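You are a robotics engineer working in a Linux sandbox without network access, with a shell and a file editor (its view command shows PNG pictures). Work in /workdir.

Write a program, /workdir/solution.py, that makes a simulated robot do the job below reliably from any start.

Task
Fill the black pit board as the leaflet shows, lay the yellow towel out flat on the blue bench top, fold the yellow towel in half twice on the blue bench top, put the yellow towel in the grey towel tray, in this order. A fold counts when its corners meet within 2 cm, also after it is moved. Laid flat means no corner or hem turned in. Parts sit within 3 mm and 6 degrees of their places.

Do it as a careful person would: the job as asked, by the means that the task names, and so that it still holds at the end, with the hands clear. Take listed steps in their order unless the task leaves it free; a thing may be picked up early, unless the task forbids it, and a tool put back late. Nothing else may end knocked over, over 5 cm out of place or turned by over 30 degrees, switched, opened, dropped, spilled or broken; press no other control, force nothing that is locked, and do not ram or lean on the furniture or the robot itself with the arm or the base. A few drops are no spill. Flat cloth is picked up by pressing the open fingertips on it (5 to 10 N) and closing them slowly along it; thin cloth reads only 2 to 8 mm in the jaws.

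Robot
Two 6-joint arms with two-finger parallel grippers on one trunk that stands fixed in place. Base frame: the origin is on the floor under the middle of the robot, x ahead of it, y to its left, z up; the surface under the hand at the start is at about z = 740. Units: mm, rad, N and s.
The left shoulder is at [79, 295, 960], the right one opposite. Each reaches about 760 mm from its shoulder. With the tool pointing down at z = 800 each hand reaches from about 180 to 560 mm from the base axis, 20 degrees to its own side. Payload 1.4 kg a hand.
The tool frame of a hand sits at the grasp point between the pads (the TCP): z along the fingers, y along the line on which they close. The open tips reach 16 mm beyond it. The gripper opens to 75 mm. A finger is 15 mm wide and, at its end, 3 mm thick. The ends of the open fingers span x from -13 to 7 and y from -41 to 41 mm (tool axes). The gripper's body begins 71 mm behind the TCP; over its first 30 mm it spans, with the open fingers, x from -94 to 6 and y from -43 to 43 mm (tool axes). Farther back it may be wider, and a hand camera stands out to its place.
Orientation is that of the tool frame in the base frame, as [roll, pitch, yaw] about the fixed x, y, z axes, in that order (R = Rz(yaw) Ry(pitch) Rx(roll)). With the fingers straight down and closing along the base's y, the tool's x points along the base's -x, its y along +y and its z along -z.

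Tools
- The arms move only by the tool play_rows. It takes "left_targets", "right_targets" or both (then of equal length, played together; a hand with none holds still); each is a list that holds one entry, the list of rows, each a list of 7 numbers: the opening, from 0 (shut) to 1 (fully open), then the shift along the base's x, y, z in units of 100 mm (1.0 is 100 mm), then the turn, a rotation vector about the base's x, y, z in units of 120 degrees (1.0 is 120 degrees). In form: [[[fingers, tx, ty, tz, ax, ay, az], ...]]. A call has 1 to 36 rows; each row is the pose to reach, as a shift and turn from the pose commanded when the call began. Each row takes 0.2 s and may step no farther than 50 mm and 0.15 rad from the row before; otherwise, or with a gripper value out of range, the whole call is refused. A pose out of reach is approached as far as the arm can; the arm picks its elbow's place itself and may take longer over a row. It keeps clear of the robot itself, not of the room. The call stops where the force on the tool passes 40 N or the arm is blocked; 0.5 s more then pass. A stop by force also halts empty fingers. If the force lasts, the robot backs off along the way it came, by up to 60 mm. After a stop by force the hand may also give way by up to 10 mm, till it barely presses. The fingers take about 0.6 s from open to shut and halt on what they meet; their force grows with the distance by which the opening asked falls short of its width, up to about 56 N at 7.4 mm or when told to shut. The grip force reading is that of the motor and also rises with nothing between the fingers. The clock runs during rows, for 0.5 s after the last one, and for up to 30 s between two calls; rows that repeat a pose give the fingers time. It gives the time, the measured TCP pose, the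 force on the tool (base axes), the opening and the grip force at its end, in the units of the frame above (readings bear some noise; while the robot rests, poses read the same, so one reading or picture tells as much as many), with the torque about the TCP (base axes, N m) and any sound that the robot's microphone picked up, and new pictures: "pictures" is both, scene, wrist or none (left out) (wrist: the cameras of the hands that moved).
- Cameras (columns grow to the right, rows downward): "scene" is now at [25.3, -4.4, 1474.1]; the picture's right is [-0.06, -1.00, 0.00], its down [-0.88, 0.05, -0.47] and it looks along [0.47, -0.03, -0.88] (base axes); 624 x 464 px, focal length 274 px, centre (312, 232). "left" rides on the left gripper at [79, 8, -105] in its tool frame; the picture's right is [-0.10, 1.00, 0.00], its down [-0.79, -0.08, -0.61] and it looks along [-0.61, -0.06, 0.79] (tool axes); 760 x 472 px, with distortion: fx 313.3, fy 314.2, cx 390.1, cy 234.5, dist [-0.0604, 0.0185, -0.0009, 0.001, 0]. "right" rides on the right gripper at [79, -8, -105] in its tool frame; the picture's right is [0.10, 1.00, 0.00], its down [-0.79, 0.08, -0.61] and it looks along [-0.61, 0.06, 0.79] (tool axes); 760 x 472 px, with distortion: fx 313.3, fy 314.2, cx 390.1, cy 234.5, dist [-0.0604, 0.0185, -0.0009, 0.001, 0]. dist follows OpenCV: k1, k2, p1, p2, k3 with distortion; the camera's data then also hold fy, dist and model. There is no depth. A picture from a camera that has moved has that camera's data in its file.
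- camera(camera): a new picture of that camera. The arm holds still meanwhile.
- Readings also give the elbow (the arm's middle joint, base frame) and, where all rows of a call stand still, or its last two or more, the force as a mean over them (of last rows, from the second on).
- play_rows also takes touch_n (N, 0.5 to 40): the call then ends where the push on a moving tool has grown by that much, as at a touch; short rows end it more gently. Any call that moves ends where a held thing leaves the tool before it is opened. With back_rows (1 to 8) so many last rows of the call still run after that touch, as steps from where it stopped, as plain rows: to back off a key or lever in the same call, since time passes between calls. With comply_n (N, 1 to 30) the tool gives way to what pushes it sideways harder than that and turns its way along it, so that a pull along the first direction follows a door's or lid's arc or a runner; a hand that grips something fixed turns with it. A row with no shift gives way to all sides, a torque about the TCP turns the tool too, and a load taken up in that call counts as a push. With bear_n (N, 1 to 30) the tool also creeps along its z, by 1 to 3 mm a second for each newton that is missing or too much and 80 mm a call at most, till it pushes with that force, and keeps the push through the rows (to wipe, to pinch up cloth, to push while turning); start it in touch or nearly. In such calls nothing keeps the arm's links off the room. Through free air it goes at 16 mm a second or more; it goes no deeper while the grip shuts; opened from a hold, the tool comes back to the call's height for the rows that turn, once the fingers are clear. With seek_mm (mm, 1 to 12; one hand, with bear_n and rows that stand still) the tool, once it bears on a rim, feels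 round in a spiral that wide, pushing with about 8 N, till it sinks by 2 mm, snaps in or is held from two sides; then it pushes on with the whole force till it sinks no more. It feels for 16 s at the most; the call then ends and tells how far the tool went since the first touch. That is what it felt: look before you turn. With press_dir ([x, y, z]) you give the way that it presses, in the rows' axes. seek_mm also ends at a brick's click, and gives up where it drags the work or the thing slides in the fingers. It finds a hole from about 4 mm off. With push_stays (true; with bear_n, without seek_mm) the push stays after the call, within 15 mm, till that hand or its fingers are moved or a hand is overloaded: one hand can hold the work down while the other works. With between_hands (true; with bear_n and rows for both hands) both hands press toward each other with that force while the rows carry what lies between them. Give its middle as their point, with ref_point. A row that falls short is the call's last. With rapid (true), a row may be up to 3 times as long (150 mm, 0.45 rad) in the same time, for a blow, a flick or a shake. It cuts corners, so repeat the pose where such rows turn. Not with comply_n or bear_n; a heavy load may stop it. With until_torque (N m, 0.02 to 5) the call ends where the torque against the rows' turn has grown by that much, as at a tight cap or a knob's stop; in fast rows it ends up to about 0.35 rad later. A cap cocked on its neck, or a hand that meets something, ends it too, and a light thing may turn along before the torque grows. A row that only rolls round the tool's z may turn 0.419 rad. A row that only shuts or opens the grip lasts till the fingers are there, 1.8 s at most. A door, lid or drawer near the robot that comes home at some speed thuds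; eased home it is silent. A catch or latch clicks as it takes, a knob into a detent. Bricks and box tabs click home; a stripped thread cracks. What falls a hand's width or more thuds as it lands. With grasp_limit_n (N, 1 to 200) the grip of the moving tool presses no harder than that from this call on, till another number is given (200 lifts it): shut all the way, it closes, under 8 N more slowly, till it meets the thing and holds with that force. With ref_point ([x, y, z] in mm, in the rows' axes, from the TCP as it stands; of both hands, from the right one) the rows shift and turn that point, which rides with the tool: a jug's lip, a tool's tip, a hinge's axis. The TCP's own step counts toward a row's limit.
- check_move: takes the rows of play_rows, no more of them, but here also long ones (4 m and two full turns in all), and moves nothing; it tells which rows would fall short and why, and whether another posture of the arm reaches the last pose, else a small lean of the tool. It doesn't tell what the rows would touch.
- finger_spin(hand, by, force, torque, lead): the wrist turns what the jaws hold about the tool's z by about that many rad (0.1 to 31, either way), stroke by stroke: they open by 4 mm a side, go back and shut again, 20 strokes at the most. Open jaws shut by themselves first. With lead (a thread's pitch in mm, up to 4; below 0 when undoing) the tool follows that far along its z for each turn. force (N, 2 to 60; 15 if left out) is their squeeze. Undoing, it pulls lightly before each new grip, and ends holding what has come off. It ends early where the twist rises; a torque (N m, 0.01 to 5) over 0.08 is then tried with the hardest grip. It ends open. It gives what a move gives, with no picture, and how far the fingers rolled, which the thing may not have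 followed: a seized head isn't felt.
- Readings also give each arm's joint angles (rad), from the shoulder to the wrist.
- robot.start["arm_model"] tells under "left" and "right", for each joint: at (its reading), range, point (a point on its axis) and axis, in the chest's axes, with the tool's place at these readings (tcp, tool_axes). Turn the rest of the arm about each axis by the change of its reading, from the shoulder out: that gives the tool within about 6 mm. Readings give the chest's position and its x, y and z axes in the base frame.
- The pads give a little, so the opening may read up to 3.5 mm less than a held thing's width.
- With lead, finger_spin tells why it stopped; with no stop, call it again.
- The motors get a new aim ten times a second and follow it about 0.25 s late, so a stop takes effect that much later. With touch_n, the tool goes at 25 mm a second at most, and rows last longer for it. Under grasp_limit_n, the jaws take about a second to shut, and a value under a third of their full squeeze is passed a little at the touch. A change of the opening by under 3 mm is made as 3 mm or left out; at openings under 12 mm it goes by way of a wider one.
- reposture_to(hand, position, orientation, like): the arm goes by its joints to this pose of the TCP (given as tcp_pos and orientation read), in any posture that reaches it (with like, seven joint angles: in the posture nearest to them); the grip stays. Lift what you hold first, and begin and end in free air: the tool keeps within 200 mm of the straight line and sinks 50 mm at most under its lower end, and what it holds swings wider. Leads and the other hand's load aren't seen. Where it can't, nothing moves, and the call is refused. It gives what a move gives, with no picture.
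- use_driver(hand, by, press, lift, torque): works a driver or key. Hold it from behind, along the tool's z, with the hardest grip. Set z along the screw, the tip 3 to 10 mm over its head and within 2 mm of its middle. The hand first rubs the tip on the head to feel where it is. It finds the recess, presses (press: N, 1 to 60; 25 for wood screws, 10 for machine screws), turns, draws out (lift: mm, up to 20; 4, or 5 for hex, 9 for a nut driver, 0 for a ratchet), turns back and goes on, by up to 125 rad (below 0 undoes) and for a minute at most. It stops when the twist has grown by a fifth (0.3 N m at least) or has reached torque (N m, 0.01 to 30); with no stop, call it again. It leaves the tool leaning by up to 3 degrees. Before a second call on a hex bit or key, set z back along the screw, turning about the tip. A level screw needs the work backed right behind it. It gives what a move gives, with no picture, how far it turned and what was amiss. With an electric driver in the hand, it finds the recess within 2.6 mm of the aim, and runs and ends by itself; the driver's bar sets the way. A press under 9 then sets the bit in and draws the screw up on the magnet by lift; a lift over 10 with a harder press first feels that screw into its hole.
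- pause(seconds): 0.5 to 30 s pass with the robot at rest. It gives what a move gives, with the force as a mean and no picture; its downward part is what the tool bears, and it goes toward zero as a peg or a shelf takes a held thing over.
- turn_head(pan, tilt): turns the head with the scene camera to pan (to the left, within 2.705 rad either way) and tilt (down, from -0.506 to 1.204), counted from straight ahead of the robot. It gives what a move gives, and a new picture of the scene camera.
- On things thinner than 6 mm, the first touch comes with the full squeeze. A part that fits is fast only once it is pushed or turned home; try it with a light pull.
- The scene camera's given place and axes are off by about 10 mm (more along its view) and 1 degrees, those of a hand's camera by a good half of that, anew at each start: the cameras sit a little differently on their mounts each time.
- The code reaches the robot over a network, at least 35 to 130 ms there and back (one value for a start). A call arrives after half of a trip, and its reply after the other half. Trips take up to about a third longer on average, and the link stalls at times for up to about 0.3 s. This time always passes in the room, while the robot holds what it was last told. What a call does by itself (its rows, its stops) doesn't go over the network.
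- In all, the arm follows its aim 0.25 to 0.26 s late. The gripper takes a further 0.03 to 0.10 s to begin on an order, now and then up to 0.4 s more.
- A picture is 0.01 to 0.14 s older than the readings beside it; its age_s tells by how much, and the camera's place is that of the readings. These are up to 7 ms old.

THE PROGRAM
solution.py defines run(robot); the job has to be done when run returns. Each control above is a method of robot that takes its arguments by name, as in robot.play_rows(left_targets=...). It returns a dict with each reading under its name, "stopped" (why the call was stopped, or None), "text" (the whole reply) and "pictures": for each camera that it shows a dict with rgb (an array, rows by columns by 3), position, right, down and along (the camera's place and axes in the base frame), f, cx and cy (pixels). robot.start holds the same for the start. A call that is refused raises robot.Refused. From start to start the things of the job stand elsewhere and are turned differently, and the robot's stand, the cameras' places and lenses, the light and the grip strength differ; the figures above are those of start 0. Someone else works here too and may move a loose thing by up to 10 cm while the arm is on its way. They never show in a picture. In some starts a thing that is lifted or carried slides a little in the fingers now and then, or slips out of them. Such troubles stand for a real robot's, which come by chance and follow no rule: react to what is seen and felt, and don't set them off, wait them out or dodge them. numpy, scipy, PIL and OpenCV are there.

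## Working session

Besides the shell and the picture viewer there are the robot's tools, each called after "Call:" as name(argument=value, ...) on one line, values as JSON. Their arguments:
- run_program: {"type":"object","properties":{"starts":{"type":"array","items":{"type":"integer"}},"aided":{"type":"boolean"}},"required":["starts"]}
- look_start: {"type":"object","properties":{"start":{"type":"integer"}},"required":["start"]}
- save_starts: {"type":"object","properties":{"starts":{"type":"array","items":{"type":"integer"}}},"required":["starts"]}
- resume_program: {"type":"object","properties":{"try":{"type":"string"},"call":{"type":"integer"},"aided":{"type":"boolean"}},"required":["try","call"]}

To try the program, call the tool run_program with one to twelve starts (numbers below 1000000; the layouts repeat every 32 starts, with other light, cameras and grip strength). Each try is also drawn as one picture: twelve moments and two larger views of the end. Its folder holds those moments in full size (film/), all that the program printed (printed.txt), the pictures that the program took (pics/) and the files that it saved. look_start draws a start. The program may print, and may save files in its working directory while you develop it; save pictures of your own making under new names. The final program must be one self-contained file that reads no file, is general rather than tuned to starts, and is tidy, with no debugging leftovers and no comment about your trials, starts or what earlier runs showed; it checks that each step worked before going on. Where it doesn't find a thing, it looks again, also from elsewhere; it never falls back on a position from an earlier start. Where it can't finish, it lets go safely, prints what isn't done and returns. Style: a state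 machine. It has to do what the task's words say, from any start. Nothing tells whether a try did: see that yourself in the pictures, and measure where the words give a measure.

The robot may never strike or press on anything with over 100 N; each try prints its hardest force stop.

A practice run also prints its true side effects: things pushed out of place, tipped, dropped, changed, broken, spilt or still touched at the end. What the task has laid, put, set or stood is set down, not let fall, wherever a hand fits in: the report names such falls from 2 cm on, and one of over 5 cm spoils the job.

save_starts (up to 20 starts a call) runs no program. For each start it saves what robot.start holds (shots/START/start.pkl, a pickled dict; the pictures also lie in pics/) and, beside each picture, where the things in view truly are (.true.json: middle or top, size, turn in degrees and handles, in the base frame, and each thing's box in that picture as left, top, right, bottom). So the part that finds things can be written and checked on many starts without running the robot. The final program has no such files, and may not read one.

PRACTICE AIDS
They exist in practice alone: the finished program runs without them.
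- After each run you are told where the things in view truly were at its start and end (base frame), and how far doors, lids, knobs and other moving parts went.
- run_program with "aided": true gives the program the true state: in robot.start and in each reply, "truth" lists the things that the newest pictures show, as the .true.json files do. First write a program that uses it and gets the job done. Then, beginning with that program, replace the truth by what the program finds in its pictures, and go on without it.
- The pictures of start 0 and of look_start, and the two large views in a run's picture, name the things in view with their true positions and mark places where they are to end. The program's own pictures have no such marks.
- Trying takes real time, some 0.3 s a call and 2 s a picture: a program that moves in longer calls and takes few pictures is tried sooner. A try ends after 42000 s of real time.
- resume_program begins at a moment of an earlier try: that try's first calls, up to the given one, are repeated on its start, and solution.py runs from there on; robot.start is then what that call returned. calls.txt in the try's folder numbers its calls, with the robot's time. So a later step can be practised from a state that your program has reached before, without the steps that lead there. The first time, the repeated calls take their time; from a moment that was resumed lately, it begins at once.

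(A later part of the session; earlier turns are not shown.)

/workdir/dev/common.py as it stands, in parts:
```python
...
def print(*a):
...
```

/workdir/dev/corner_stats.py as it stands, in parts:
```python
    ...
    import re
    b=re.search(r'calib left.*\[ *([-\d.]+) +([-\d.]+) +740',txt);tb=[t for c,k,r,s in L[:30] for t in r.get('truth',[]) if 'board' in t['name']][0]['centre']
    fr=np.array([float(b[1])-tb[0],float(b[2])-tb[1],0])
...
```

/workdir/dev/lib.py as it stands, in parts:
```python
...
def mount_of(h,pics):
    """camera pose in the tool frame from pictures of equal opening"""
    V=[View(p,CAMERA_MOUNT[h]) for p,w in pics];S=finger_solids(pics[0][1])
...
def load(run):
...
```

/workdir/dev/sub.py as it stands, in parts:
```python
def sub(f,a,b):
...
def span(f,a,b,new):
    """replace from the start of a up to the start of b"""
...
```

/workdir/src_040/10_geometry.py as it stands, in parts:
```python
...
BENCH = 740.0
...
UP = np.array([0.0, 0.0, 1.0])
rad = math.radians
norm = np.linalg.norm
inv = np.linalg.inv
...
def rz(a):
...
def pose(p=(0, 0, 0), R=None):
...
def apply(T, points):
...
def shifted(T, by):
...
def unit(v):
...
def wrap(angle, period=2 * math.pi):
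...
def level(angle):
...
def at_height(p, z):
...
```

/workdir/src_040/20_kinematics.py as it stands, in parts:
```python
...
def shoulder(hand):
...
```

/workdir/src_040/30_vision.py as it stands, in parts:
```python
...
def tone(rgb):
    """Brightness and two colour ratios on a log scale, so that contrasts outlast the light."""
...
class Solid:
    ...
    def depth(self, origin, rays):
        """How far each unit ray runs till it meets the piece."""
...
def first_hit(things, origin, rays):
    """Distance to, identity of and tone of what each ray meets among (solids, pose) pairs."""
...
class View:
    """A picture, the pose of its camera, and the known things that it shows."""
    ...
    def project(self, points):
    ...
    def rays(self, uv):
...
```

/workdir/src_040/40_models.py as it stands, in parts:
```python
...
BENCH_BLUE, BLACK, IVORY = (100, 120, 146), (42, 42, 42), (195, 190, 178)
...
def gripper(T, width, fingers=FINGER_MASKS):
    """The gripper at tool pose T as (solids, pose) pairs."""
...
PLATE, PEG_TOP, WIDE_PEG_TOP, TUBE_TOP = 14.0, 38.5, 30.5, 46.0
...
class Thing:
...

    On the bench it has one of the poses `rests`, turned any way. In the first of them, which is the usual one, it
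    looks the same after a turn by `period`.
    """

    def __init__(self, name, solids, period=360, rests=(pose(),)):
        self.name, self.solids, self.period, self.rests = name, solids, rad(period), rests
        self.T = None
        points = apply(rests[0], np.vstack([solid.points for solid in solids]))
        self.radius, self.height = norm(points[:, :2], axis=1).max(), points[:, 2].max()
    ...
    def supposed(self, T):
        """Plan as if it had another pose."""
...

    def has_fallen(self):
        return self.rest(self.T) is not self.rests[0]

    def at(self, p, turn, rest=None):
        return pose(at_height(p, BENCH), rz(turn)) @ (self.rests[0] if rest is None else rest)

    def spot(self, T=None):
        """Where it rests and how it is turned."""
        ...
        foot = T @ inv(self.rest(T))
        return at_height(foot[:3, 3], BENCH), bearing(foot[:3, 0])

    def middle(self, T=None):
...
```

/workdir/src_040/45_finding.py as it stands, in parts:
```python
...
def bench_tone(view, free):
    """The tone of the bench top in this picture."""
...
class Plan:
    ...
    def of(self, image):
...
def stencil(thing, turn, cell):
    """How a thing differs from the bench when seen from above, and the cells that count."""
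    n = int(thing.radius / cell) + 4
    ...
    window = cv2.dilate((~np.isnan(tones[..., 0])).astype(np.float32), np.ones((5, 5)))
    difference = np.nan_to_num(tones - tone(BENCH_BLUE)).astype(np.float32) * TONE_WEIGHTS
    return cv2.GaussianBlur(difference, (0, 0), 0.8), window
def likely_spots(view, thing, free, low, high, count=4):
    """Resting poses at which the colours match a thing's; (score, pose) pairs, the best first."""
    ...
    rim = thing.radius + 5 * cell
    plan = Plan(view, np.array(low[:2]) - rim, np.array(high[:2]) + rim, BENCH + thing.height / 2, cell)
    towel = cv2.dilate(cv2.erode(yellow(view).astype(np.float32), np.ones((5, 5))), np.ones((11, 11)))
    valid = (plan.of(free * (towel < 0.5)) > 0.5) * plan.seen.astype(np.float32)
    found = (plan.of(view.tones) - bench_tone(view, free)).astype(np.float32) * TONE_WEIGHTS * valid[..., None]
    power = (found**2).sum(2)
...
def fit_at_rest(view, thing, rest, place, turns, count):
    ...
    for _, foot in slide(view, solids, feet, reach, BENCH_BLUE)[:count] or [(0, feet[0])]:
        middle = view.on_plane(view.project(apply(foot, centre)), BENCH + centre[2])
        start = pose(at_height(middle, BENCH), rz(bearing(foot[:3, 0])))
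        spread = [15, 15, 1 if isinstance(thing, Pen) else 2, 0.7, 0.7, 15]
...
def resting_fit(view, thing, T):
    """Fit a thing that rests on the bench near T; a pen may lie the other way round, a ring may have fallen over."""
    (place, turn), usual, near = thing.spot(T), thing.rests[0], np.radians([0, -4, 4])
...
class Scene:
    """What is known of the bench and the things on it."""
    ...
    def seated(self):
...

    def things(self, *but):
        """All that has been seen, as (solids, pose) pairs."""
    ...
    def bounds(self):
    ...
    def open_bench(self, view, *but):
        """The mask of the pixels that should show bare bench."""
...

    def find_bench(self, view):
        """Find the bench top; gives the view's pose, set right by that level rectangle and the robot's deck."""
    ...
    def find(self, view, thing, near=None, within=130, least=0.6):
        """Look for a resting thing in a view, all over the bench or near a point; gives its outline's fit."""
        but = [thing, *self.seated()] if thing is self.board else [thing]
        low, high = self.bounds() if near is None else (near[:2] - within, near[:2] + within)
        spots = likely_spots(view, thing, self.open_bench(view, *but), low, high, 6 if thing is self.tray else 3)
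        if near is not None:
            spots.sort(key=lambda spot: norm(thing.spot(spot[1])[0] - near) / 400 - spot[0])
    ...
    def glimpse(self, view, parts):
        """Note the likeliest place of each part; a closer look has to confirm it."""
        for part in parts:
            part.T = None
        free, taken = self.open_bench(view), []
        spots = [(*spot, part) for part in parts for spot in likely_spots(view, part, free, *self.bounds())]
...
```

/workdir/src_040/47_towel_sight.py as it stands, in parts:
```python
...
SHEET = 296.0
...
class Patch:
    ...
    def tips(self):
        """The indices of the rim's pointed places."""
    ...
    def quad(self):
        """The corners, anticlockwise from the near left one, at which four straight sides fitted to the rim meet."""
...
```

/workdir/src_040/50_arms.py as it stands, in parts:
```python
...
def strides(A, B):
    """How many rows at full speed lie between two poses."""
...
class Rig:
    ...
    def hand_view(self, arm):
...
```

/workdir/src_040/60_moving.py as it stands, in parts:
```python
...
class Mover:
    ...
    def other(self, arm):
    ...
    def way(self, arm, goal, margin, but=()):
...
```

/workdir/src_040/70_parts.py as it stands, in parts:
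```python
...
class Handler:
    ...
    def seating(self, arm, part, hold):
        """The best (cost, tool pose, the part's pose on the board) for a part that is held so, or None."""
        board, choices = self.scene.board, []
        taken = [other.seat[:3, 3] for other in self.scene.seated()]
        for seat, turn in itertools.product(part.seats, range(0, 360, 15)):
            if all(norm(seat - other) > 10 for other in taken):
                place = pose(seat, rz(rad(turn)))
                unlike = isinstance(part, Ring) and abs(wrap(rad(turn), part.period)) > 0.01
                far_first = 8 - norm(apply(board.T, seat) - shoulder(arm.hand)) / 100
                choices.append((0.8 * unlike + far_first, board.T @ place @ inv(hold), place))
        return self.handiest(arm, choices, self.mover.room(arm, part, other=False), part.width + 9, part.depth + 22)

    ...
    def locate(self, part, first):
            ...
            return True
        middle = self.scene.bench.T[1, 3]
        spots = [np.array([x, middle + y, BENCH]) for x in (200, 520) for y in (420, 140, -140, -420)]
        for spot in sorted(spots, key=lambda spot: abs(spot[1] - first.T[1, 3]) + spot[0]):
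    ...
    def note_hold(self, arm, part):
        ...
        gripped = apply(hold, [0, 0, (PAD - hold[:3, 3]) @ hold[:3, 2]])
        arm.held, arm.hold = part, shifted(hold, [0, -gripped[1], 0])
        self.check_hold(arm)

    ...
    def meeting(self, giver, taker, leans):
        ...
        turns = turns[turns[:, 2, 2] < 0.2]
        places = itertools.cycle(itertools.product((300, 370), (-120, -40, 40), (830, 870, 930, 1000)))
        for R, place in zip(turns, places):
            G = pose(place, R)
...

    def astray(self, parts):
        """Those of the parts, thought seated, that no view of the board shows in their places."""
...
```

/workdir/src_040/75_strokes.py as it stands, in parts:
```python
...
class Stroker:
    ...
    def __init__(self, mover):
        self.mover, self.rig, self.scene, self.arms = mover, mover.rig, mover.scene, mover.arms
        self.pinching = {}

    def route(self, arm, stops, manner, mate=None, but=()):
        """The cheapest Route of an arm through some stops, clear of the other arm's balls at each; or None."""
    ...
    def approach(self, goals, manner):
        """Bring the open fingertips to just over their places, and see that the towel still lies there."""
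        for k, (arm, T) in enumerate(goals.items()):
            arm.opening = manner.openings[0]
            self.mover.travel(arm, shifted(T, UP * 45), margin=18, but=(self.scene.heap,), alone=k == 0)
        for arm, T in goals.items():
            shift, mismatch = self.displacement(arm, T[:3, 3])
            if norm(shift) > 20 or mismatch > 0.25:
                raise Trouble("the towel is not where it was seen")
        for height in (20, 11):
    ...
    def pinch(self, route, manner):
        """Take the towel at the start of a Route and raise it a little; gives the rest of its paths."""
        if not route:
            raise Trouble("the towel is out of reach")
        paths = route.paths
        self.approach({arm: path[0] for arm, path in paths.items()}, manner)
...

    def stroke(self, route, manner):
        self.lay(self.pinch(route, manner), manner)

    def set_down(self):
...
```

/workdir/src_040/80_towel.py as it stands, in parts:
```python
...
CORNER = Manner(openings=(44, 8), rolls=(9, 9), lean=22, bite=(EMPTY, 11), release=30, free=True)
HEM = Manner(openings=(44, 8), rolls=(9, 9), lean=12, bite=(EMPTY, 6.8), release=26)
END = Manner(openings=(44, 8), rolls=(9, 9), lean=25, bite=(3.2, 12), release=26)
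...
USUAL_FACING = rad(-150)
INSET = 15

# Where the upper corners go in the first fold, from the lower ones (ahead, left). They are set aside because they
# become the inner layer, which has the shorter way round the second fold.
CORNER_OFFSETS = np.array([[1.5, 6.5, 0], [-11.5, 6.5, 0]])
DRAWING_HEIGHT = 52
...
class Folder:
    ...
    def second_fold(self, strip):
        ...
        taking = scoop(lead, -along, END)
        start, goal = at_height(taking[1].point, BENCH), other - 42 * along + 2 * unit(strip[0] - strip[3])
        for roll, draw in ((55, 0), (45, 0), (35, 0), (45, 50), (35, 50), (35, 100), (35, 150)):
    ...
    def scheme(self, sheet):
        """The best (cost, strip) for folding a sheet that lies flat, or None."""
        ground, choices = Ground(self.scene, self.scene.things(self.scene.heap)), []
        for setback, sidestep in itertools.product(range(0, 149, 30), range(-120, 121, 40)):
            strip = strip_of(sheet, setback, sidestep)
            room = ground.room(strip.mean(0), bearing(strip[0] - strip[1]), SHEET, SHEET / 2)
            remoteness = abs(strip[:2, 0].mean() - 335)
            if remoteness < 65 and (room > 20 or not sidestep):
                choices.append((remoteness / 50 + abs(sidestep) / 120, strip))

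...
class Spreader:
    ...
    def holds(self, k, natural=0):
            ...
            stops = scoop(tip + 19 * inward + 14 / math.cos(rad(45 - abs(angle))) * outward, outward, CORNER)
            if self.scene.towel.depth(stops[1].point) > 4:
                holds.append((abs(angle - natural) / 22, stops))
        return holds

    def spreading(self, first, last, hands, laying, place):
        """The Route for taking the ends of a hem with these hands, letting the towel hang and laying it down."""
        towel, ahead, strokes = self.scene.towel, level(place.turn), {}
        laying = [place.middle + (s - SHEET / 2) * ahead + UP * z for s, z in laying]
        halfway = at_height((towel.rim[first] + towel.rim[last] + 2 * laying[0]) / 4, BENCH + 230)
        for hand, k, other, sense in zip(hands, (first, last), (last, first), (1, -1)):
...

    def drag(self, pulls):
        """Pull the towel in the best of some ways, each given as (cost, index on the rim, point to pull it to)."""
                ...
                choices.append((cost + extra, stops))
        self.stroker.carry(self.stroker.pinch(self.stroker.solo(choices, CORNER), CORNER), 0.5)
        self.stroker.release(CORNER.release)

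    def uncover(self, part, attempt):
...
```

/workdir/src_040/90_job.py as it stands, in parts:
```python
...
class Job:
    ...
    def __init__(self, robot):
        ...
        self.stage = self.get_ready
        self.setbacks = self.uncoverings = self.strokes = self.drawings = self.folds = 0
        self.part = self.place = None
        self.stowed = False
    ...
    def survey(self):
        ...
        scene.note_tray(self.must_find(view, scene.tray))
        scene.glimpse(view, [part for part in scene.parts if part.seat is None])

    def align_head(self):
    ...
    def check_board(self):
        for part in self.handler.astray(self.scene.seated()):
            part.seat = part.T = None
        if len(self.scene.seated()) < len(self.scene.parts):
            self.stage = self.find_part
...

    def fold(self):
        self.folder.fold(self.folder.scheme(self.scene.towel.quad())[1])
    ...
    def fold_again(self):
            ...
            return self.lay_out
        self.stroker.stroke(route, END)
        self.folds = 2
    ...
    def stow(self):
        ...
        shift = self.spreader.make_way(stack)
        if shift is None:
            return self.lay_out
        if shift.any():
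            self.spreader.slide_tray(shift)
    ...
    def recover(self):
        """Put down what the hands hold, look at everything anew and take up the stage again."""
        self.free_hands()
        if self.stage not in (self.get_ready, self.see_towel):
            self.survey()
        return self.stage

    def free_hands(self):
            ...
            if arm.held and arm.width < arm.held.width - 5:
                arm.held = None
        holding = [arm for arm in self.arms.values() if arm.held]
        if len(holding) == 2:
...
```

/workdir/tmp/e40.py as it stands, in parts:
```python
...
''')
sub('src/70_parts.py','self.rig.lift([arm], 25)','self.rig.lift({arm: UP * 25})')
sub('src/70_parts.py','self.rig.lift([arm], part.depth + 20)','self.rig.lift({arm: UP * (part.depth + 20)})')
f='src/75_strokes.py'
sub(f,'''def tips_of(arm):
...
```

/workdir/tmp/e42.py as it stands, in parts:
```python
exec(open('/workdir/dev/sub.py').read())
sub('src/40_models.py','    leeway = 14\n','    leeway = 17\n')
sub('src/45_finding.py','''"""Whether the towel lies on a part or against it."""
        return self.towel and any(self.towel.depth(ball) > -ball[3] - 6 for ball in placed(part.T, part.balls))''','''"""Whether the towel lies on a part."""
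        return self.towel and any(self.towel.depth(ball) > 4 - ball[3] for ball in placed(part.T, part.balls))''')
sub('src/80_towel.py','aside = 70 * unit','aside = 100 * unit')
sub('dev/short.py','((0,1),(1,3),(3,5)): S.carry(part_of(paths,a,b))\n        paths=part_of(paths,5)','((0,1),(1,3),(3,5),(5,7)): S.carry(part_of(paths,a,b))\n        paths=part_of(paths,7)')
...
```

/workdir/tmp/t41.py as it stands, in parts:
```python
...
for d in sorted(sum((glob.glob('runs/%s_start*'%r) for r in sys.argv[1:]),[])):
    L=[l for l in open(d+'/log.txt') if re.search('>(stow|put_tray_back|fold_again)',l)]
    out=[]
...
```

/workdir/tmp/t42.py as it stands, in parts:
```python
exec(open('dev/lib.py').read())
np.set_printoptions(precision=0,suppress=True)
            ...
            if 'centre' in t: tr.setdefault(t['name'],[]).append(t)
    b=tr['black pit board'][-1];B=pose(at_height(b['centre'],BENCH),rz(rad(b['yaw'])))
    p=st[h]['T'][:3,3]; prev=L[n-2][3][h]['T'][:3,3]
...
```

```bash
cd /workdir; cp -r src src_040b; cat dev/sub.py; cat > tmp/e1.py <<'E'
exec(open('/workdir/dev/sub.py').read())
sub('40_models','''    On the bench it has one of the poses `rests`, turned any way.''','''    On its floor it has one of the poses `rests`, turned any way.''')
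sub('40_models','''        self.T = None
        points =''','''        self.T, self.floor = None, BENCH
        points =''')
sub('40_models','return pose(at_height(p, BENCH), rz(turn)) @ (','return pose(at_height(p, self.floor), rz(turn)) @ (')
sub('40_models','return at_height(foot[:3, 3], BENCH), bearing','return at_height(foot[:3, 3], self.floor), bearing')
sub('40_models','''    def has_fallen(self):
''','''    def is_on_plate(self):
        return self.floor > BENCH

    def has_fallen(self):
''')
sub('45_finding','"""How a thing differs from the bench when','"""How a thing differs from its floor when')
sub('45_finding','''    difference = np.nan_to_num(tones - tone(BENCH_BLUE)).astype''','''    difference = np.nan_to_num(tones - tone(BLACK if thing.is_on_plate() else BENCH_BLUE)).astype''')
sub('45_finding','np.array(high[:2]) + rim, BENCH + thing.height / 2','np.array(high[:2]) + rim, thing.floor + thing.height / 2')
sub('45_finding','''    found = (plan.of(view.tones) - bench_tone(view, free)).astype''','''    backdrop = np.median(view.tones[free > 0.5], axis=0) if thing.is_on_plate() else bench_tone(view, free)
    found = (plan.of(view.tones) - backdrop).astype''')
sub('45_finding','''view.project(apply(foot, centre)), BENCH + centre[2])
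        start = pose(at_height(middle, BENCH),''','''view.project(apply(foot, centre)), thing.floor + centre[2])
        start = pose(at_height(middle, thing.floor),''')
sub('45_finding','"""Fit a thing that rests on the bench near T; a pen','"""Fit a thing that rests near T; a pen')
sub('45_finding','''    def find_bench(self, view):''','''    def open_plate(self, view, *but):
        """The mask of the pixels that should show the board's bare plate."""
        v, u = np.mgrid[1 : view.size[1] : 3, 1 : view.size[0] : 3]
        met = first_hit(view.things + self.things(*but), view.eye, view.rays(np.dstack([u, v])).reshape(-1, 3))[1]
        on_top = (met == id(self.board.solids[0])).reshape(u.shape)
        return cv2.resize(cv2.erode(on_top.astype(np.float32), np.ones((3, 3))), tuple(view.size))

    def find_bench(self, view):''')
sub('45_finding','''        spots = likely_spots(view, thing, self.open_bench(view, *but), low, high, 6 if thing is self.tray else 3)
''','''        free = (self.open_plate if thing.is_on_plate() else self.open_bench)(view, *but)
        spots = likely_spots(view, thing, free, low, high, 6 if thing is self.tray else 3)
''')
sub('45_finding','''        """Look for a resting thing in a view, all over the bench or near a point; gives its outline's fit."""''','''        """Look for a resting thing in a view, all over its floor or near a point; gives its outline's fit."""''')
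sub('70_parts','''        middle = self.scene.bench.T[1, 3]
        spots =''','''        part.floor, middle = BENCH, self.scene.bench.T[1, 3]
        spots =''')
sub('70_parts','''        arm.held, arm.hold = part, shifted(hold, [0, -gripped[1], 0])
''','''        arm.held, arm.hold, part.floor = part, shifted(hold, [0, -gripped[1], 0]), BENCH
''')
sub('70_parts','''        board, choices = self.scene.board, []
        taken = [other.seat[:3, 3] for other in self.scene.seated()]
        for seat, turn in itertools.product(part.seats, range(0, 360, 15)):
            if all(norm(seat - other) > 10 for other in taken):
                place = pose(seat, rz(rad(turn)))
                unlike = isinstance(part, Ring) and abs(wrap(rad(turn), part.period)) > 0.01
                far_first = 8 - norm(apply(board.T, seat) - shoulder(arm.hand)) / 100
                choices.append((0.8 * unlike + far_first, board.T @ place @ inv(hold), place))
''','''        board, choices = self.scene.board, []
        for seat, turn in itertools.product(self.scene.free_seats(part), range(0, 360, 15)):
            place = pose(seat, rz(rad(turn)))
            unlike = isinstance(part, Ring) and abs(wrap(rad(turn), part.period)) > 0.01
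            far_first = 8 - norm(apply(board.T, seat) - shoulder(arm.hand)) / 100
            choices.append((0.8 * unlike + far_first, board.T @ place @ inv(hold), place))
''')
sub('45_finding','''    def things(self, *but):''','''    def free_seats(self, part):
        return [seat for seat in part.seats if all(norm(seat - other.seat[:3, 3]) > 10 for other in self.seated())]

    def things(self, *but):''')
s=open('/workdir/src/70_parts.py').read()
s=s[:s.index('    def astray(self, parts):')]+'''    def board_views(self):
        """Up to four pictures of the board, taken one by one from different sides."""
        board, seen_from = self.scene.board, []
        arm = self.by_nearness(board.middle())[0]
        self.mover.find_board(arm)
        for T in self.mover.viewpoints(arm, board.middle(), (260, 320, 380), margin=50):
            if len(seen_from) < 4 and all(strides(T, other) > 4 for other in seen_from):
                seen_from.append(T)
                self.mover.travel(arm, T)
                view = self.rig.hand_view(arm)
                fit = self.mover.refit(view, board)
                if fit:
                    board.T = fit.T
                    yield view

    def astray(self, parts):
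        """Those of the parts, thought seated, that no view of the board shows in their places."""
        doubts = {part: [] for part in parts}
        for view in self.board_views():
            shares = {part: self.at_home(view, part) for part in doubts}
            doubts = {part: doubts[part] + [s] * (s is not None) for part, s in shares.items() if (s or 0) < 0.4}
            if not doubts:
                break
        return [part for part, shares in doubts.items() if len(shares) > 1]

    def search_board(self, part):
        """Look whether a part that has gone missing has landed on the board, be it on the plate or in its place."""
        board, part.T, part.floor = self.scene.board, None, BENCH + PLATE
        turns = np.arange(0, part.period, rad(15) if isinstance(part, Ring) else rad(90))
        places = [pose(seat, rz(turn)) for seat in self.scene.free_seats(part) for turn in turns]
        for view in itertools.islice(self.board_views(), 2):
            for place in places:
                with part.supposed(board.T @ place):
                    if (self.at_home(view, part) or 0) > 0.75:
                        part.seat = place
                        return
            fit = self.scene.find(view, part, board.spot()[0])
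            if fit:
                part.T = fit.T
                return
        part.floor = BENCH
'''
open('/workdir/src/70_parts.py','w').write(s)
E
python tmp/e1.py; cat > tmp/t43.py <<'E'
exec(open('dev/lib.py').read())
import collections
S=Scene();S.bench.T=pose([600,0,740])
class H: scene=S
res=collections.defaultdict(list);fp=[]
for run in sys.argv[1:]:
    L=load(run);tr={}
    pics=[(n,k,r,st) for n,(c,k,r,st) in enumerate(L,1) if c=='camera' and k['camera']=='left']
    log=open('runs/'+run+'/log.txt').read().split('\n')
    ncal=[int(l.split('#')[1].split()[0]) for l in log if 'calib left' in l][0];nas=[int(l.split('#')[1].split()[0]) for l in log if 'astray' in l][:1]
    for n,k,r,st in pics:
        empty=ncal-12<n<=ncal;full=nas and nas[0]-4<n<=nas[0]
        if not(empty or full): continue
        b=[t for t in r['truth'] if t['name']=='black pit board']
        if not b: continue
        b=b[0];S.board.T=pose(at_height(b['centre'],BENCH),rz(rad(b['yaw'])))
        v=View(r['pictures']['left'],st['left']['T']@st['left']['mount'],gripper(st['left']['T'],st['left']['width']))
        if norm(v.eye-S.board.T[:3,3])>430: continue
        for p in S.parts: p.seat=p.T=None
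        if full:
            for p in S.parts: p.seat=pose(S.free_seats(p)[0])
        f=Mover.refit(H,v,S.board,(40,40,40,6,6,6),90)
        if not f: continue
        S.board.T=f.T;S.things()
        for p in S.parts:
            seat=p.seat;p.seat=None;best=[]
            for s in S.free_seats(p):
                sh=[]
                for turn in np.arange(0,p.period,rad(15) if isinstance(p,Ring) else rad(90)):
                    p.T=S.board.T@pose(s,rz(turn));sh.append(Handler.at_home(H,v,p) or 0)
                best.append(max(sh))
            p.T=None;p.floor=BENCH+PLATE
            g=S.find(v,p,S.board.spot()[0],least=0.3)
            if g: fp.append((p.name[:6],bool(full),round(float(g.share),2),g.count))
            p.seat=seat;S.things();res[p.name,bool(full)]+=best
    del L
for k in sorted(res): print(k,len(res[k]),np.percentile(res[k],[0,10,50,90,100]))
print(sorted(fp,key=lambda a:-a[2])[:20])
E
time python tmp/t43.py 040_start419 040_start424 040_start425 040_start442 040_start445 040_start427
```

```text
def sub(f,a,b):
    f='/workdir/'+f;s=open(f).read();assert s.count(a)==1,(f,s.count(a),a);open(f,'w').write(s.replace(a,b))
def span(f,a,b,new):
    """replace from the start of a up to the start of b"""
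    f='/workdir/'+f;s=open(f).read();assert s.count(a)==1,(f,s.count(a),a);i=s.index(a);j=s.index(b,i+1) if b else len(s);open(f,'w').write(s[:i]+new+s[j:])Traceback (most recent call last):
  File "/workdir/tmp/e1.py", line 2, in <module>
    sub('40_models','''    On the bench it has one of the poses `rests`, turned any way.''','''    On its floor it has one of the poses `rests`, turned any way.''')
    ~~~^^^^^^^^^^^^^^^^^^^^^^^^^^^^^^^^^^^^^^^^^^^^^^^^^^^^^^^^^^^^^^^^^^^^^^^^^^^^^^^^^^^^^^^^^^^^^^^^^^^^^^^^^^^^^^^^^^^^^^^^^^^^^^^^^^^^^^^^^^^^^^^^^^^^^^^^^^^^^
  File "<string>", line 2, in sub
FileNotFoundError: [Errno 2] No such file or directory: '/workdir/40_models'
Traceback (most recent call last):
  File "/workdir/tmp/t43.py", line 27, in <module>
    for s in S.free_seats(p):
             ^^^^^^^^^^^^
AttributeError: 'Scene' object has no attribute 'free_seats'

real	0m0.869s
user	0m0.830s
sys	0m0.206s
```

```bash
cd /workdir; sed -i "s#f='/workdir/'+f;#f='/workdir/'+(f if '.' in f else 'src/'+f+'.py');#" dev/sub.py; python tmp/e1.py && time python tmp/t43.py 040_start419 040_start424 040_start425 040_start442 040_start445 040_start427
```

```text
('blue wheel nut', False) 104 [0.   0.   0.   0.29 0.7 ]
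('blue wheel nut', True) 24 [0.   0.   0.89 1.   1.  ]
('paint marker', False) 26 [0.   0.   0.   0.19 0.3 ]
('paint marker', True) 12 [0.69 0.74 0.81 0.95 0.97]
('pressure tester', False) 26 [0.   0.   0.   0.22 0.32]
('pressure tester', True) 12 [0.   0.   0.57 0.78 0.83]
('red wheel nut', False) 104 [0.   0.   0.   0.44 0.71]
('red wheel nut', True) 24 [0.   0.   0.88 1.   1.  ]
('socket', False) 26 [0.   0.   0.13 0.17 0.21]
('socket', True) 12 [0.97 0.99 1.   1.   1.  ]
('valve tool', False) 26 [0.   0.   0.   0.17 0.26]
('valve tool', True) 12 [0.   0.   0.47 0.77 0.81]
[('socket', True, 1.0, 67), ('socket', True, 1.0, 90), ('socket', True, 1.0, 88), ('socket', True, 1.0, 70), ('socket', True, 1.0, 90), ('socket', True, 1.0, 65), ('socket', True, 1.0, 87), ('socket', True, 1.0, 90), ('socket', True, 1.0, 85), ('socket', True, 0.99, 89), ('socket', True, 0.99, 66), ('socket', True, 0.97, 69), ('pressu', False, 0.39, 22), ('pressu', False, 0.39, 22), ('pressu', True, 0.35, 37), ('socket', False, 0.31, 22)]
real	0m46.065s
user	0m56.580s
sys	0m0.997s
```

```bash
cd /workdir; cat > tmp/e2.py <<'E'
exec(open('/workdir/dev/sub.py').read())
span('70_parts','    def search_board(self, part):','','''    def search_board(self, part):
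        """Look whether a part that was lost near the board has landed on the plate, or even in its place."""
        board = self.scene.board
        if part.T is None or norm((part.middle() - board.middle())[:2]) > 260:
            return
        below = [seat for seat in self.scene.free_seats(part) if norm((apply(board.T, seat) - part.middle())[:2]) < 30]
        step, least = (15, 0.78) if isinstance(part, Ring) else (90, 0.5)
        part.T, part.floor = None, BENCH + PLATE
        for view in itertools.islice(self.board_views(), 4 if below else 2):
            for seat, turn in itertools.product(below, np.arange(0, part.period, rad(step))):
                with part.supposed(board.T @ pose(seat, rz(turn))):
                    if (self.at_home(view, part) or 0) > least:
                        part.seat = pose(seat, rz(turn))
                        return
            fit = self.scene.find(view, part, board.spot()[0])
            if fit:
                part.T = fit.T
                return
        part.floor = BENCH
''')
sub('70_parts','''        places = itertools.cycle(itertools.product((300, 370), (-120, -40, 40), (830, 870, 930, 1000)))
''','''        near = max(300, self.scene.bounds()[0][0] + 60)
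        places = itertools.cycle(itertools.product((near, near + 70), (-120, -40, 40), (830, 870, 930, 1000)))
''')
sub('45_finding','''        for part in parts:
            part.T = None
''','''        for part in parts:
            part.T, part.floor = None, BENCH
''')
sub('90_job','''        scene.glimpse(view, [part for part in scene.parts if part.seat is None])
''','''        loose = [part for part in scene.parts if part.seat is None]
        scene.glimpse(view, [part for part in loose if part.T is None or not part.is_on_plate()])
''')
sub('90_job','''            part.seat = part.T = None
''','''            part.seat = None
            self.handler.search_board(part)
''')
sub('90_job','''        self.free_hands()
        if self.stage not in''','''        self.free_hands()
        if self.stage == self.find_part and self.part and self.part.seat is None:
            self.handler.search_board(self.part)
        if self.stage not in''')
sub('90_job','''                arm.held = None
        holding =''','''                arm.held.T, arm.held = arm.T @ arm.hold, None
        holding =''')
# towel
sub('80_towel','[[1.5, 6.5, 0], [-11.5, 6.5, 0]]','[[-3.0, 5.5, 0], [-14.0, 5.5, 0]]')
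sub('80_towel','other - 42 * along + 2 * unit(','other - 40 * along + 3.5 * unit(')
sub('80_towel','''        ground, choices = Ground(self.scene, self.scene.things(self.scene.heap)), []
        for setback, sidestep in itertools.product(range(0, 149, 30), range(-120, 121, 40)):
''','''        ground, choices = Ground(self.scene, self.scene.things(self.scene.heap)), []
        nearest = self.scene.bounds()[0][0] + RUN_UP
        for setback, sidestep in itertools.product(range(0, 149, 24), range(-120, 121, 40)):
''')
sub('80_towel','''            remoteness = abs(strip[:2, 0].mean() - 335)
            if remoteness < 65 and (room > 20 or not sidestep):
''','''            remoteness = abs(strip[:2, 0].mean() - max(335, nearest + 10))
            if remoteness < 65 and strip[:2, 0].min() > nearest and (room > 20 or not sidestep):
''')
sub('80_towel','''INSET = 15
''','''INSET = 15
RUN_UP = 60  # the bench that a hanging hem needs before the line on which it is to lie
''')
sub('80_towel','''            if self.scene.towel.depth(stops[1].point) > 4:
''','''            on_bench = (stops[0].point + 24 * outward)[0] > self.scene.bounds()[0][0]
            if on_bench and self.scene.towel.depth(stops[1].point) > 4:
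''')
sub('80_towel','''        laying = [place.middle + (s - SHEET / 2) * ahead + UP * z for s, z in laying]
        halfway''','''        laying = self.laying_points(laying, place)
        halfway''')
sub('80_towel','''    def spreading(self, first''','''    def laying_points(self, laying, place):
        """Where a path for laying the towel runs at a place; farther off if the cloth would hang past the edge."""
        points = np.array([place.middle + (s - SHEET / 2) * level(place.turn) + UP * z for s, z in laying])
        spare = points[0, 0] - SHEET / 2 * abs(math.sin(place.turn)) - self.scene.bounds()[0][0]
        return points + [max(0, 25 - spare), 0, 0]

    def spreading(self, first''')
sub('80_towel','''    def drag(self, pulls):''','''    def shake_out(self, place):
        """Let the towel hang by its far right tip and lay it down turned across, so that its layers part."""
        towel, choices = self.scene.towel, []
        for k, spin in itertools.product(towel.tips(), np.radians([-75, 75])):
            for cost, stops in self.holds(k):
                point, heading, _ = stops[1]
                stops += [Stop(point + UP * 110, heading)]
                stops += [Stop(middle, heading + spin) for middle in self.laying_points(DRAWING_OUT, place)]
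                choices.append((cost + (point - towel.middle) @ [-0.04, 0.02, 0], stops))
        self.stroker.trail(self.stroker.solo(choices, TIP), TIP)

    def drag(self, pulls):''')
sub('80_towel','''        self.stroker.carry(self.stroker.pinch(self.stroker.solo(choices, CORNER), CORNER), 0.5)
        self.stroker.release(CORNER.release)
''','''        self.stroker.trail(self.stroker.solo(choices, CORNER), CORNER)
''')
sub('80_towel','''HEM = Manner(''','''TIP = CORNER._replace(bite=(EMPTY, 22), release=36)
HEM = Manner(''')
sub('75_strokes','''    def stroke(self, route, manner):
        self.lay(self.pinch(route, manner), manner)
''','''    def trail(self, route, manner):
        """Make a stroke whose end need not be exact."""
        self.carry(self.pinch(route, manner), 0.5)
        self.release(manner.release)
''')
sub('90_job','self.stroker.stroke(route, END)','self.stroker.lay(self.stroker.pinch(route, END), END)')
sub('75_strokes','''        self.pinching = {}

''','''        self.pinching, self.doubted = {}, None

''')
sub('75_strokes','''        """Bring the open fingertips to just over their places, and see that the towel still lies there."""
''','''        """Bring the open fingertips to just over their places, and see that the towel still lies there.

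        The head has the last word where it sees the towel unchanged after a doubt.
        """
        middle = self.scene.towel.middle
''')
sub('75_strokes','''            if norm(shift) > 20 or mismatch > 0.25:
                raise''','''            if (norm(shift) > 20 or mismatch > 0.25) and (self.doubted is None or norm(self.doubted - middle) > 5):
                self.doubted = middle
                raise''')
span('90_job','        self.folds = 0\n        flat','    def fold(self):','''        if self.folds or self.strokes % 6 == 0 and towel.area < 0.62 * SHEET**2:
            return self.shake_out
        flat = is_flat(towel, slack=7 * (self.drawings > 1))
        return self.fold if flat and self.folder.scheme(towel.quad()) else self.lay_out

    def has_room(self):
        """Tells whether a place is free for spreading the towel; if not, the tray is pushed out of the way."""
        if self.place and self.spreader.is_free(self.place):
            return True
        self.place, shift = self.spreader.make_room()
        if shift.any():
            self.spreader.slide_tray(shift)
        return not shift.any()

    def shake_out(self):
        """Begin afresh with a towel that lies in layers."""
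        if self.has_room():
            self.folds = self.drawings = 0
            self.spreader.shake_out(self.place)
        return self.see_towel

    def lay_out(self):
        """Draw the towel out towards the robot. Where that leaves the held hem tucked in, change ends first."""
        if self.has_room():
            tucked = self.drawings > (self.scene.towel.area > 0.955 * SHEET**2)
            if self.spreader.spread(REVERSING if tucked else DRAWING_OUT, self.place):
                self.drawings = 0 if tucked else self.drawings + 1
            else:
                self.spreader.draw_near(self.place)
                self.drawings = 0
        return self.see_towel

''')
sub('90_job','''        if not route:
            return self.lay_out
''','''        if not route:
            return self.shake_out
''')
sub('90_job','''        if shift is None:
            return self.lay_out
''','''        if shift is None:
            return self.shake_out
''')
E
python tmp/e2.py; cat tmp/plan4.py; cat dev/mock_towel.py | head -60; python - <<'E'
import pickle
a=pickle.load(open('/workdir/tmp/all.pkl','rb'))
print(type(a), list(a[0].keys())[:20] if isinstance(a[0],dict) else a[0][:2])
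E
```

```text
exec(open('/workdir/tmp/plan3.py').read().split("if __name__=='__main__':\n  for n in map(int,sys.argv[1:]):")[0])
for n in map(int,sys.argv[1:]):
    p,t,pk,T=max([h for k,h in H.items() if k%32==n],key=lambda h:h[2])
    M=full(n);K=Stroker(M);F=Folder(K);P=Spreader(F);S=M.scene;t0=time.time();S.find_towel(View(p,T));S.note_tray(S.tray.T);home=S.tray.T
    tr=(*S.tray.spot()[0][:2].astype(int).tolist(),round(math.degrees(wrap(S.tray.spot()[1],math.pi/2))))
    try: place,shift=P.make_room()
    except Trouble as e: print(n,tr,e,'%.0fs'%(time.time()-t0),flush=True);continue
    S.tray.T=shifted(S.tray.T,shift);t1=time.time();q=square(place.middle,place.turn);setpatch(S,flat(q));c,strip=F.scheme(q);sb=strip[:2,:2].mean(0).astype(int);m=(strip+strip[[1,0,3,2]])/2;stack=np.array([strip[0],m[1],m[2],strip[3]]);f2=brief(F.second_fold(strip));S.tray.T=home
    print(n,tr,'%.0fs'%(t1-t0),place.middle[:2].astype(int),round(math.degrees(place.turn)),shift[:2].astype(int) if shift.any() else '',sb,'|2',f2,"|3",brief(F.stowing(stack)),(home[:2,3]-stack.mean(0)[:2]).astype(int),flush=True)
"""mock_towel.py START: smoke test of the towel states with a scripted towel (needs the logged build)"""
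import sys
src=open('/workdir/dev/mock.py').read().split("runpy.run_path")[0];exec(src)
exec(open('/workdir/tmp/plan.py').read().split("if __name__")[0].split('\n',1)[1])
G={};exec(compile(open('/workdir/solution.py').read(),'solution.py','exec'),G)
J=G['Job'](m);S=J.scene;W=full(START_%32).scene
for n in('bench','board','tray','leaflet'): getattr(S,n).T=getattr(W,n).T
for p,q in zip(S.parts,W.parts): p.seat=q.seat
def flat(q): return G['Patch'](np.vstack([q[k]+np.outer(np.linspace(0,1,150,endpoint=False),q[(k+1)%4]-q[k]) for k in range(4)]))
p,t,pk,T=max([h for k,h in H.items() if k%32==START_%32],key=lambda h:h[2]);cur=[G['Patch'].seen(G['View'](p,T),*S.bounds())];wid=[4]
G['Patch'].seen=staticmethod(lambda *a,**k:cur[0])
J.survey=lambda:(J.mover.park(),S.find_towel(None),S.note_tray(S.tray.T));S.note_tray(S.tray.T)
pr=m.play_rows
def play(**k):
    r=pr(**k)
    for h,a in m.arms.items(): a.width=max(a.width,wid[0]);r[h+'_gripper_width']=a.width
    return r
m.play_rows=play
d0=G['Stroker'].displacement;G['Stroker'].displacement=lambda s,a,p:(d0(s,a,p)[0]*0,0)
def after(o,n,f,pre=None):
    g=getattr(o,n)
    def h(*a):
        if pre: pre(*a)
        r=g(*a);f(r,*a);return r
    setattr(o,n,h)
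def setq(q): cur[0]=flat(q)
after(J.spreader,'slide_tray',lambda r,s:setattr(S.tray,'T',shifted(S.tray.T,s)))
after(J.spreader,'spread',lambda r,f,pl:r and setq(square(*pl[1:])));after(J.spreader,'draw_near',lambda r,pl:setq(square(*pl[1:],280)))
after(J.folder,'fold',lambda *a:wid.__setitem__(0,7),lambda st:setq(st))
def half(r,paths,m):
    s=cur[0].quad()
    if m is G['END']: wid[0]=10;setq(np.where(np.array([1,0,0,1])[:,None]>0,s,(s+s[[1,0,3,2]])/2))
    if m is G['STACK']: setq(square(*S.tray.spot(),150))
after(J.stroker,'lay',half)
J.check_board=lambda:J.finish;J.stage=J.see_towel;J.run()
<class 'dict'> ['black pit board', 'red wheel nut', 'blue wheel nut', 'wheel nut socket', 'orange paint marker', 'green valve tool', 'tyre pressure tester', 'yellow towel', 'tray', 'grey towel tray', 'leaflet', 'blue bench top']
```

```bash
cd /workdir; python - <<'E'
import pickle
a=pickle.load(open('/workdir/tmp/all.pkl','rb'))
def c(t):
    t=t[0] if isinstance(t,list) else t
    return t.get('centre',t.get('top'))
print([(n,int(c(a[n]['blue bench top'])[0]-350)) for n in range(32) if 'blue bench top' in a[n]])
E
(python tmp/plan4.py 0 1 2 3 4 5 6 7 8 9 10 11 12 13 14 15 > tmp/p1.txt 2>&1 &  python tmp/plan4.py 16 17 18 19 20 21 22 23 24 25 26 27 28 29 30 31 > tmp/p2.txt 2>&1; wait); cat tmp/p1.txt tmp/p2.txt | cut -c1-200
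```

```text
[(0, 220), (1, 220), (2, 198), (3, 198), (4, 248), (5, 298), (6, 220), (7, 198), (8, 198), (9, 248), (10, 220), (11, 148), (12, 248), (13, 248), (14, 248), (15, 198), (16, 298), (17, 198), (18, 248), (19, 148), (20, 298), (21, 198), (22, 198), (23, 198), (24, 248), (25, 148), (26, 220), (27, 248), (28, 198), (29, 198), (30, 220), (31, 248)]
0 (479, -251, -13) 33s [435 -60] -10 [   0 -120] [319   0] |2 1.8 l(-10,42,9)(-10,42,-55) |3 0.7 r(-10,15,15)(-13,15,0) [  73 -311]
1 (567, -243, 1) 9s [465  40] 0  [365  40] |2 3.7 l(0,42,9)(0,42,-55) |3 0.8 r(0,25,15)(1,25,0) [ 128 -357]
2 (550, -452, -24) 12s [ 415 -210] 0 [  0 -90] [ 339 -210] |2 0.6 r(0,35,9)(0,35,-55) |3 1.5 r(0,25,15)(-24,25,0) [ 137 -316]
3 (554, -218, 31) 27s [435  30] 0 [  0 -90] [335  70] |2 0.5 l(0,35,9)(0,35,-55) |3 0.5 r(0,25,15)(31,25,0) [ 145 -362]
4 (545, -379, -18) 5s [435 -60] 0  [311  60] |2 0.4 l(0,25,9)(0,25,-55) |3 1.0 r(0,15,15)(-18,15,0) [ 160 -513]
5 (558, -325, 3) 3s [465 -40] 0  [365  80] |2 0.5 l(0,35,9)(0,35,-55) |3 0.6 r(0,25,15)(3,25,0) [ 119 -479]
6 (523, -279, 5) 4s [435  30] 0  [335  70] |2 0.5 l(0,35,9)(0,35,-55) |3 0.3 r(0,15,15)(5,15,0) [ 114 -423]
7 (501, -254, 31) 34s [435 -50] -10 [   0 -150] [312 -28] |2 2.8 l(-10,42,9)(-10,42,-55) |3 0.3 r(-10,15,15)(31,15,0) [ 102 -285]
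8 (555, -339, 19) 33s [435 -60] 10  [336 -77] |2 4.8 r(10,35,9)(10,35,-35) |3 0.4 r(10,15,15)(19,15,0) [ 158 -347]
9 (640, -280, 0) 11s [435  20] 0  [335 100] |2 0.0 l(0,25,9)(0,25,-55) |3 1.5 r(0,35,15)(0,35,0) [ 231 -454]
10 (533, -473, -3) 25s [ 435 -130] 0  [ 335 -170] |2 2.0 r(0,42,9)(0,42,-55) |3 0.9 r(0,25,15)(-3,25,0) [ 124 -377]
11 (545, -379, 17) 17s [415 -90] 10  [ 340 -103] |2 3.1 r(10,42,9)(10,42,-55) |3 0.3 r(10,15,15)(17,15,0) [ 144 -361]
12 (581, -256, 18) 10s [435 -10] 0 [  0 -60] [335 110] |2 0.0 l(0,25,9)(0,25,-55) |3 0.4 r(0,25,15)(18,25,0) [ 172 -440]
13 (600, -480, 0) 3s [ 435 -190] 0  [ 335 -190] |2 1.2 r(0,35,9)(0,35,-55) |3 1.6 r(0,35,15)(0,35,0) [ 191 -364]
14 (602, -335, -2) 25s [425 -90] 0 [  0 -60] [ 325 -210] |2 0.6 r(0,35,9)(0,35,-55) |3 2.0 r(0,35,15)(-2,35,0) [ 203 -199]
15 (545, -389, 18) 16s [435 -40] -10  [312 -18] |2 2.2 l(-10,42,9)(-10,42,-55) |3 0.2 r(-10,15,15)(18,15,0) [ 146 -430]
16 (629, -397, 18) 7s [ 485 -130] 10  [ 386 -147] |2 1.2 r(10,35,9)(10,35,-55) |3 1.6 r(10,35,15)(18,35,0) [ 182 -335]
17 (505, -389, -11) 22s [ 435 -160] 0 [   0 -120] [ 311 -200] |2 0.8 r(0,35,9)(0,35,-55) |3 0.9 r(0,15,15)(-11,15,0) [ 120 -263]
18 (571, -403, -20) 8s [435 -70] 0  [335  50] |2 0.6 l(0,35,9)(0,35,-55) |3 1.3 r(0,25,15)(-20,25,0) [ 162 -527]
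19 (526, -254, 5) 27s [405   0] 0 [  0 -60] [329   0] |2 4.9 l(0,42,9)(0,42,-45) |3 0.4 r(0,15,15)(5,15,0) [ 123 -328]
20 (705, -289, 0) 23s [475  10] 0  [375  50] |2 1.5 l(0,35,9)(0,35,-55) |3 4.6 r(0,42,15)(0,42,0) [ 256 -413]
21 (470, -273, 5) 22s [425  10] 0  [277  90] |2 0.3 l(0,15,9)(0,15,-55) |3 0.3 r(0,15,15)(5,15,0) [ 119 -437]
22 (471, -247, -7) 30s [435 -40] 10 [   0 -120] [336 -57] |2 5.4 r(10,35,9)(10,35,-35) |3 0.6 r(10,15,15)(-7,15,0) [  74 -275]
23 (592, -311, -30) 29s [435  10] 0  [311  50] |2 0.7 l(0,25,9)(0,25,-55) |3 2.0 r(0,25,15)(-30,25,0) [ 207 -435]
24 (570, -149, -17) 3s [435 180] 0  [335 180] |2 0.0 l(0,25,9)(0,25,-55) |3 2.4 r(0,35,15)(-17,35,0) [ 161 -403]
25 (518, -211, 7) 36s [395 -20] 0 [   0 -120] [319 -20] |2 6.0 l(0,42,9)(0,42,-45) |3 0.5 r(0,15,15)(7,15,0) [ 125 -265]
26 (439, -480, 7) 3s [ 405 -290] 0 [   0 -120] [ 353 -290] |2 0.2 r(0,25,9)(0,25,-55) |3 0.1 r(0,15,15)(7,15,0) [  12 -264]
27 (584, -95, 4) 5s [435 210] 0  [335 210] |2 0.0 l(0,25,9)(0,25,-55) |3 3.8 r(0,42,15)(4,42,0) [ 175 -379]
28 (539, -477, 15) 9s [ 425 -190] 10  [ 350 -203] |2 0.4 r(10,25,9)(10,25,-55) |3 0.5 r(10,25,15)(15,25,0) [ 128 -359]
29 (560, -480, 0) 14s [ 435 -180] 0  [ 335 -180] |2 1.8 r(0,42,9)(0,42,-55) |3 1.0 r(0,25,15)(0,25,0) [ 151 -374]
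30 (539, -184, 14) 1s [405 120] 0  [329 120] |2 0.0 l(0,25,9)(0,25,-55) |3 0.5 r(0,25,15)(14,25,0) [ 136 -378]
31 (550, -401, -5) 8s [ 435 -100] 0  [311  20] |2 1.9 l(0,35,9)(0,35,-55) |3 0.8 r(0,15,15)(-5,15,0) [ 165 -495]
```

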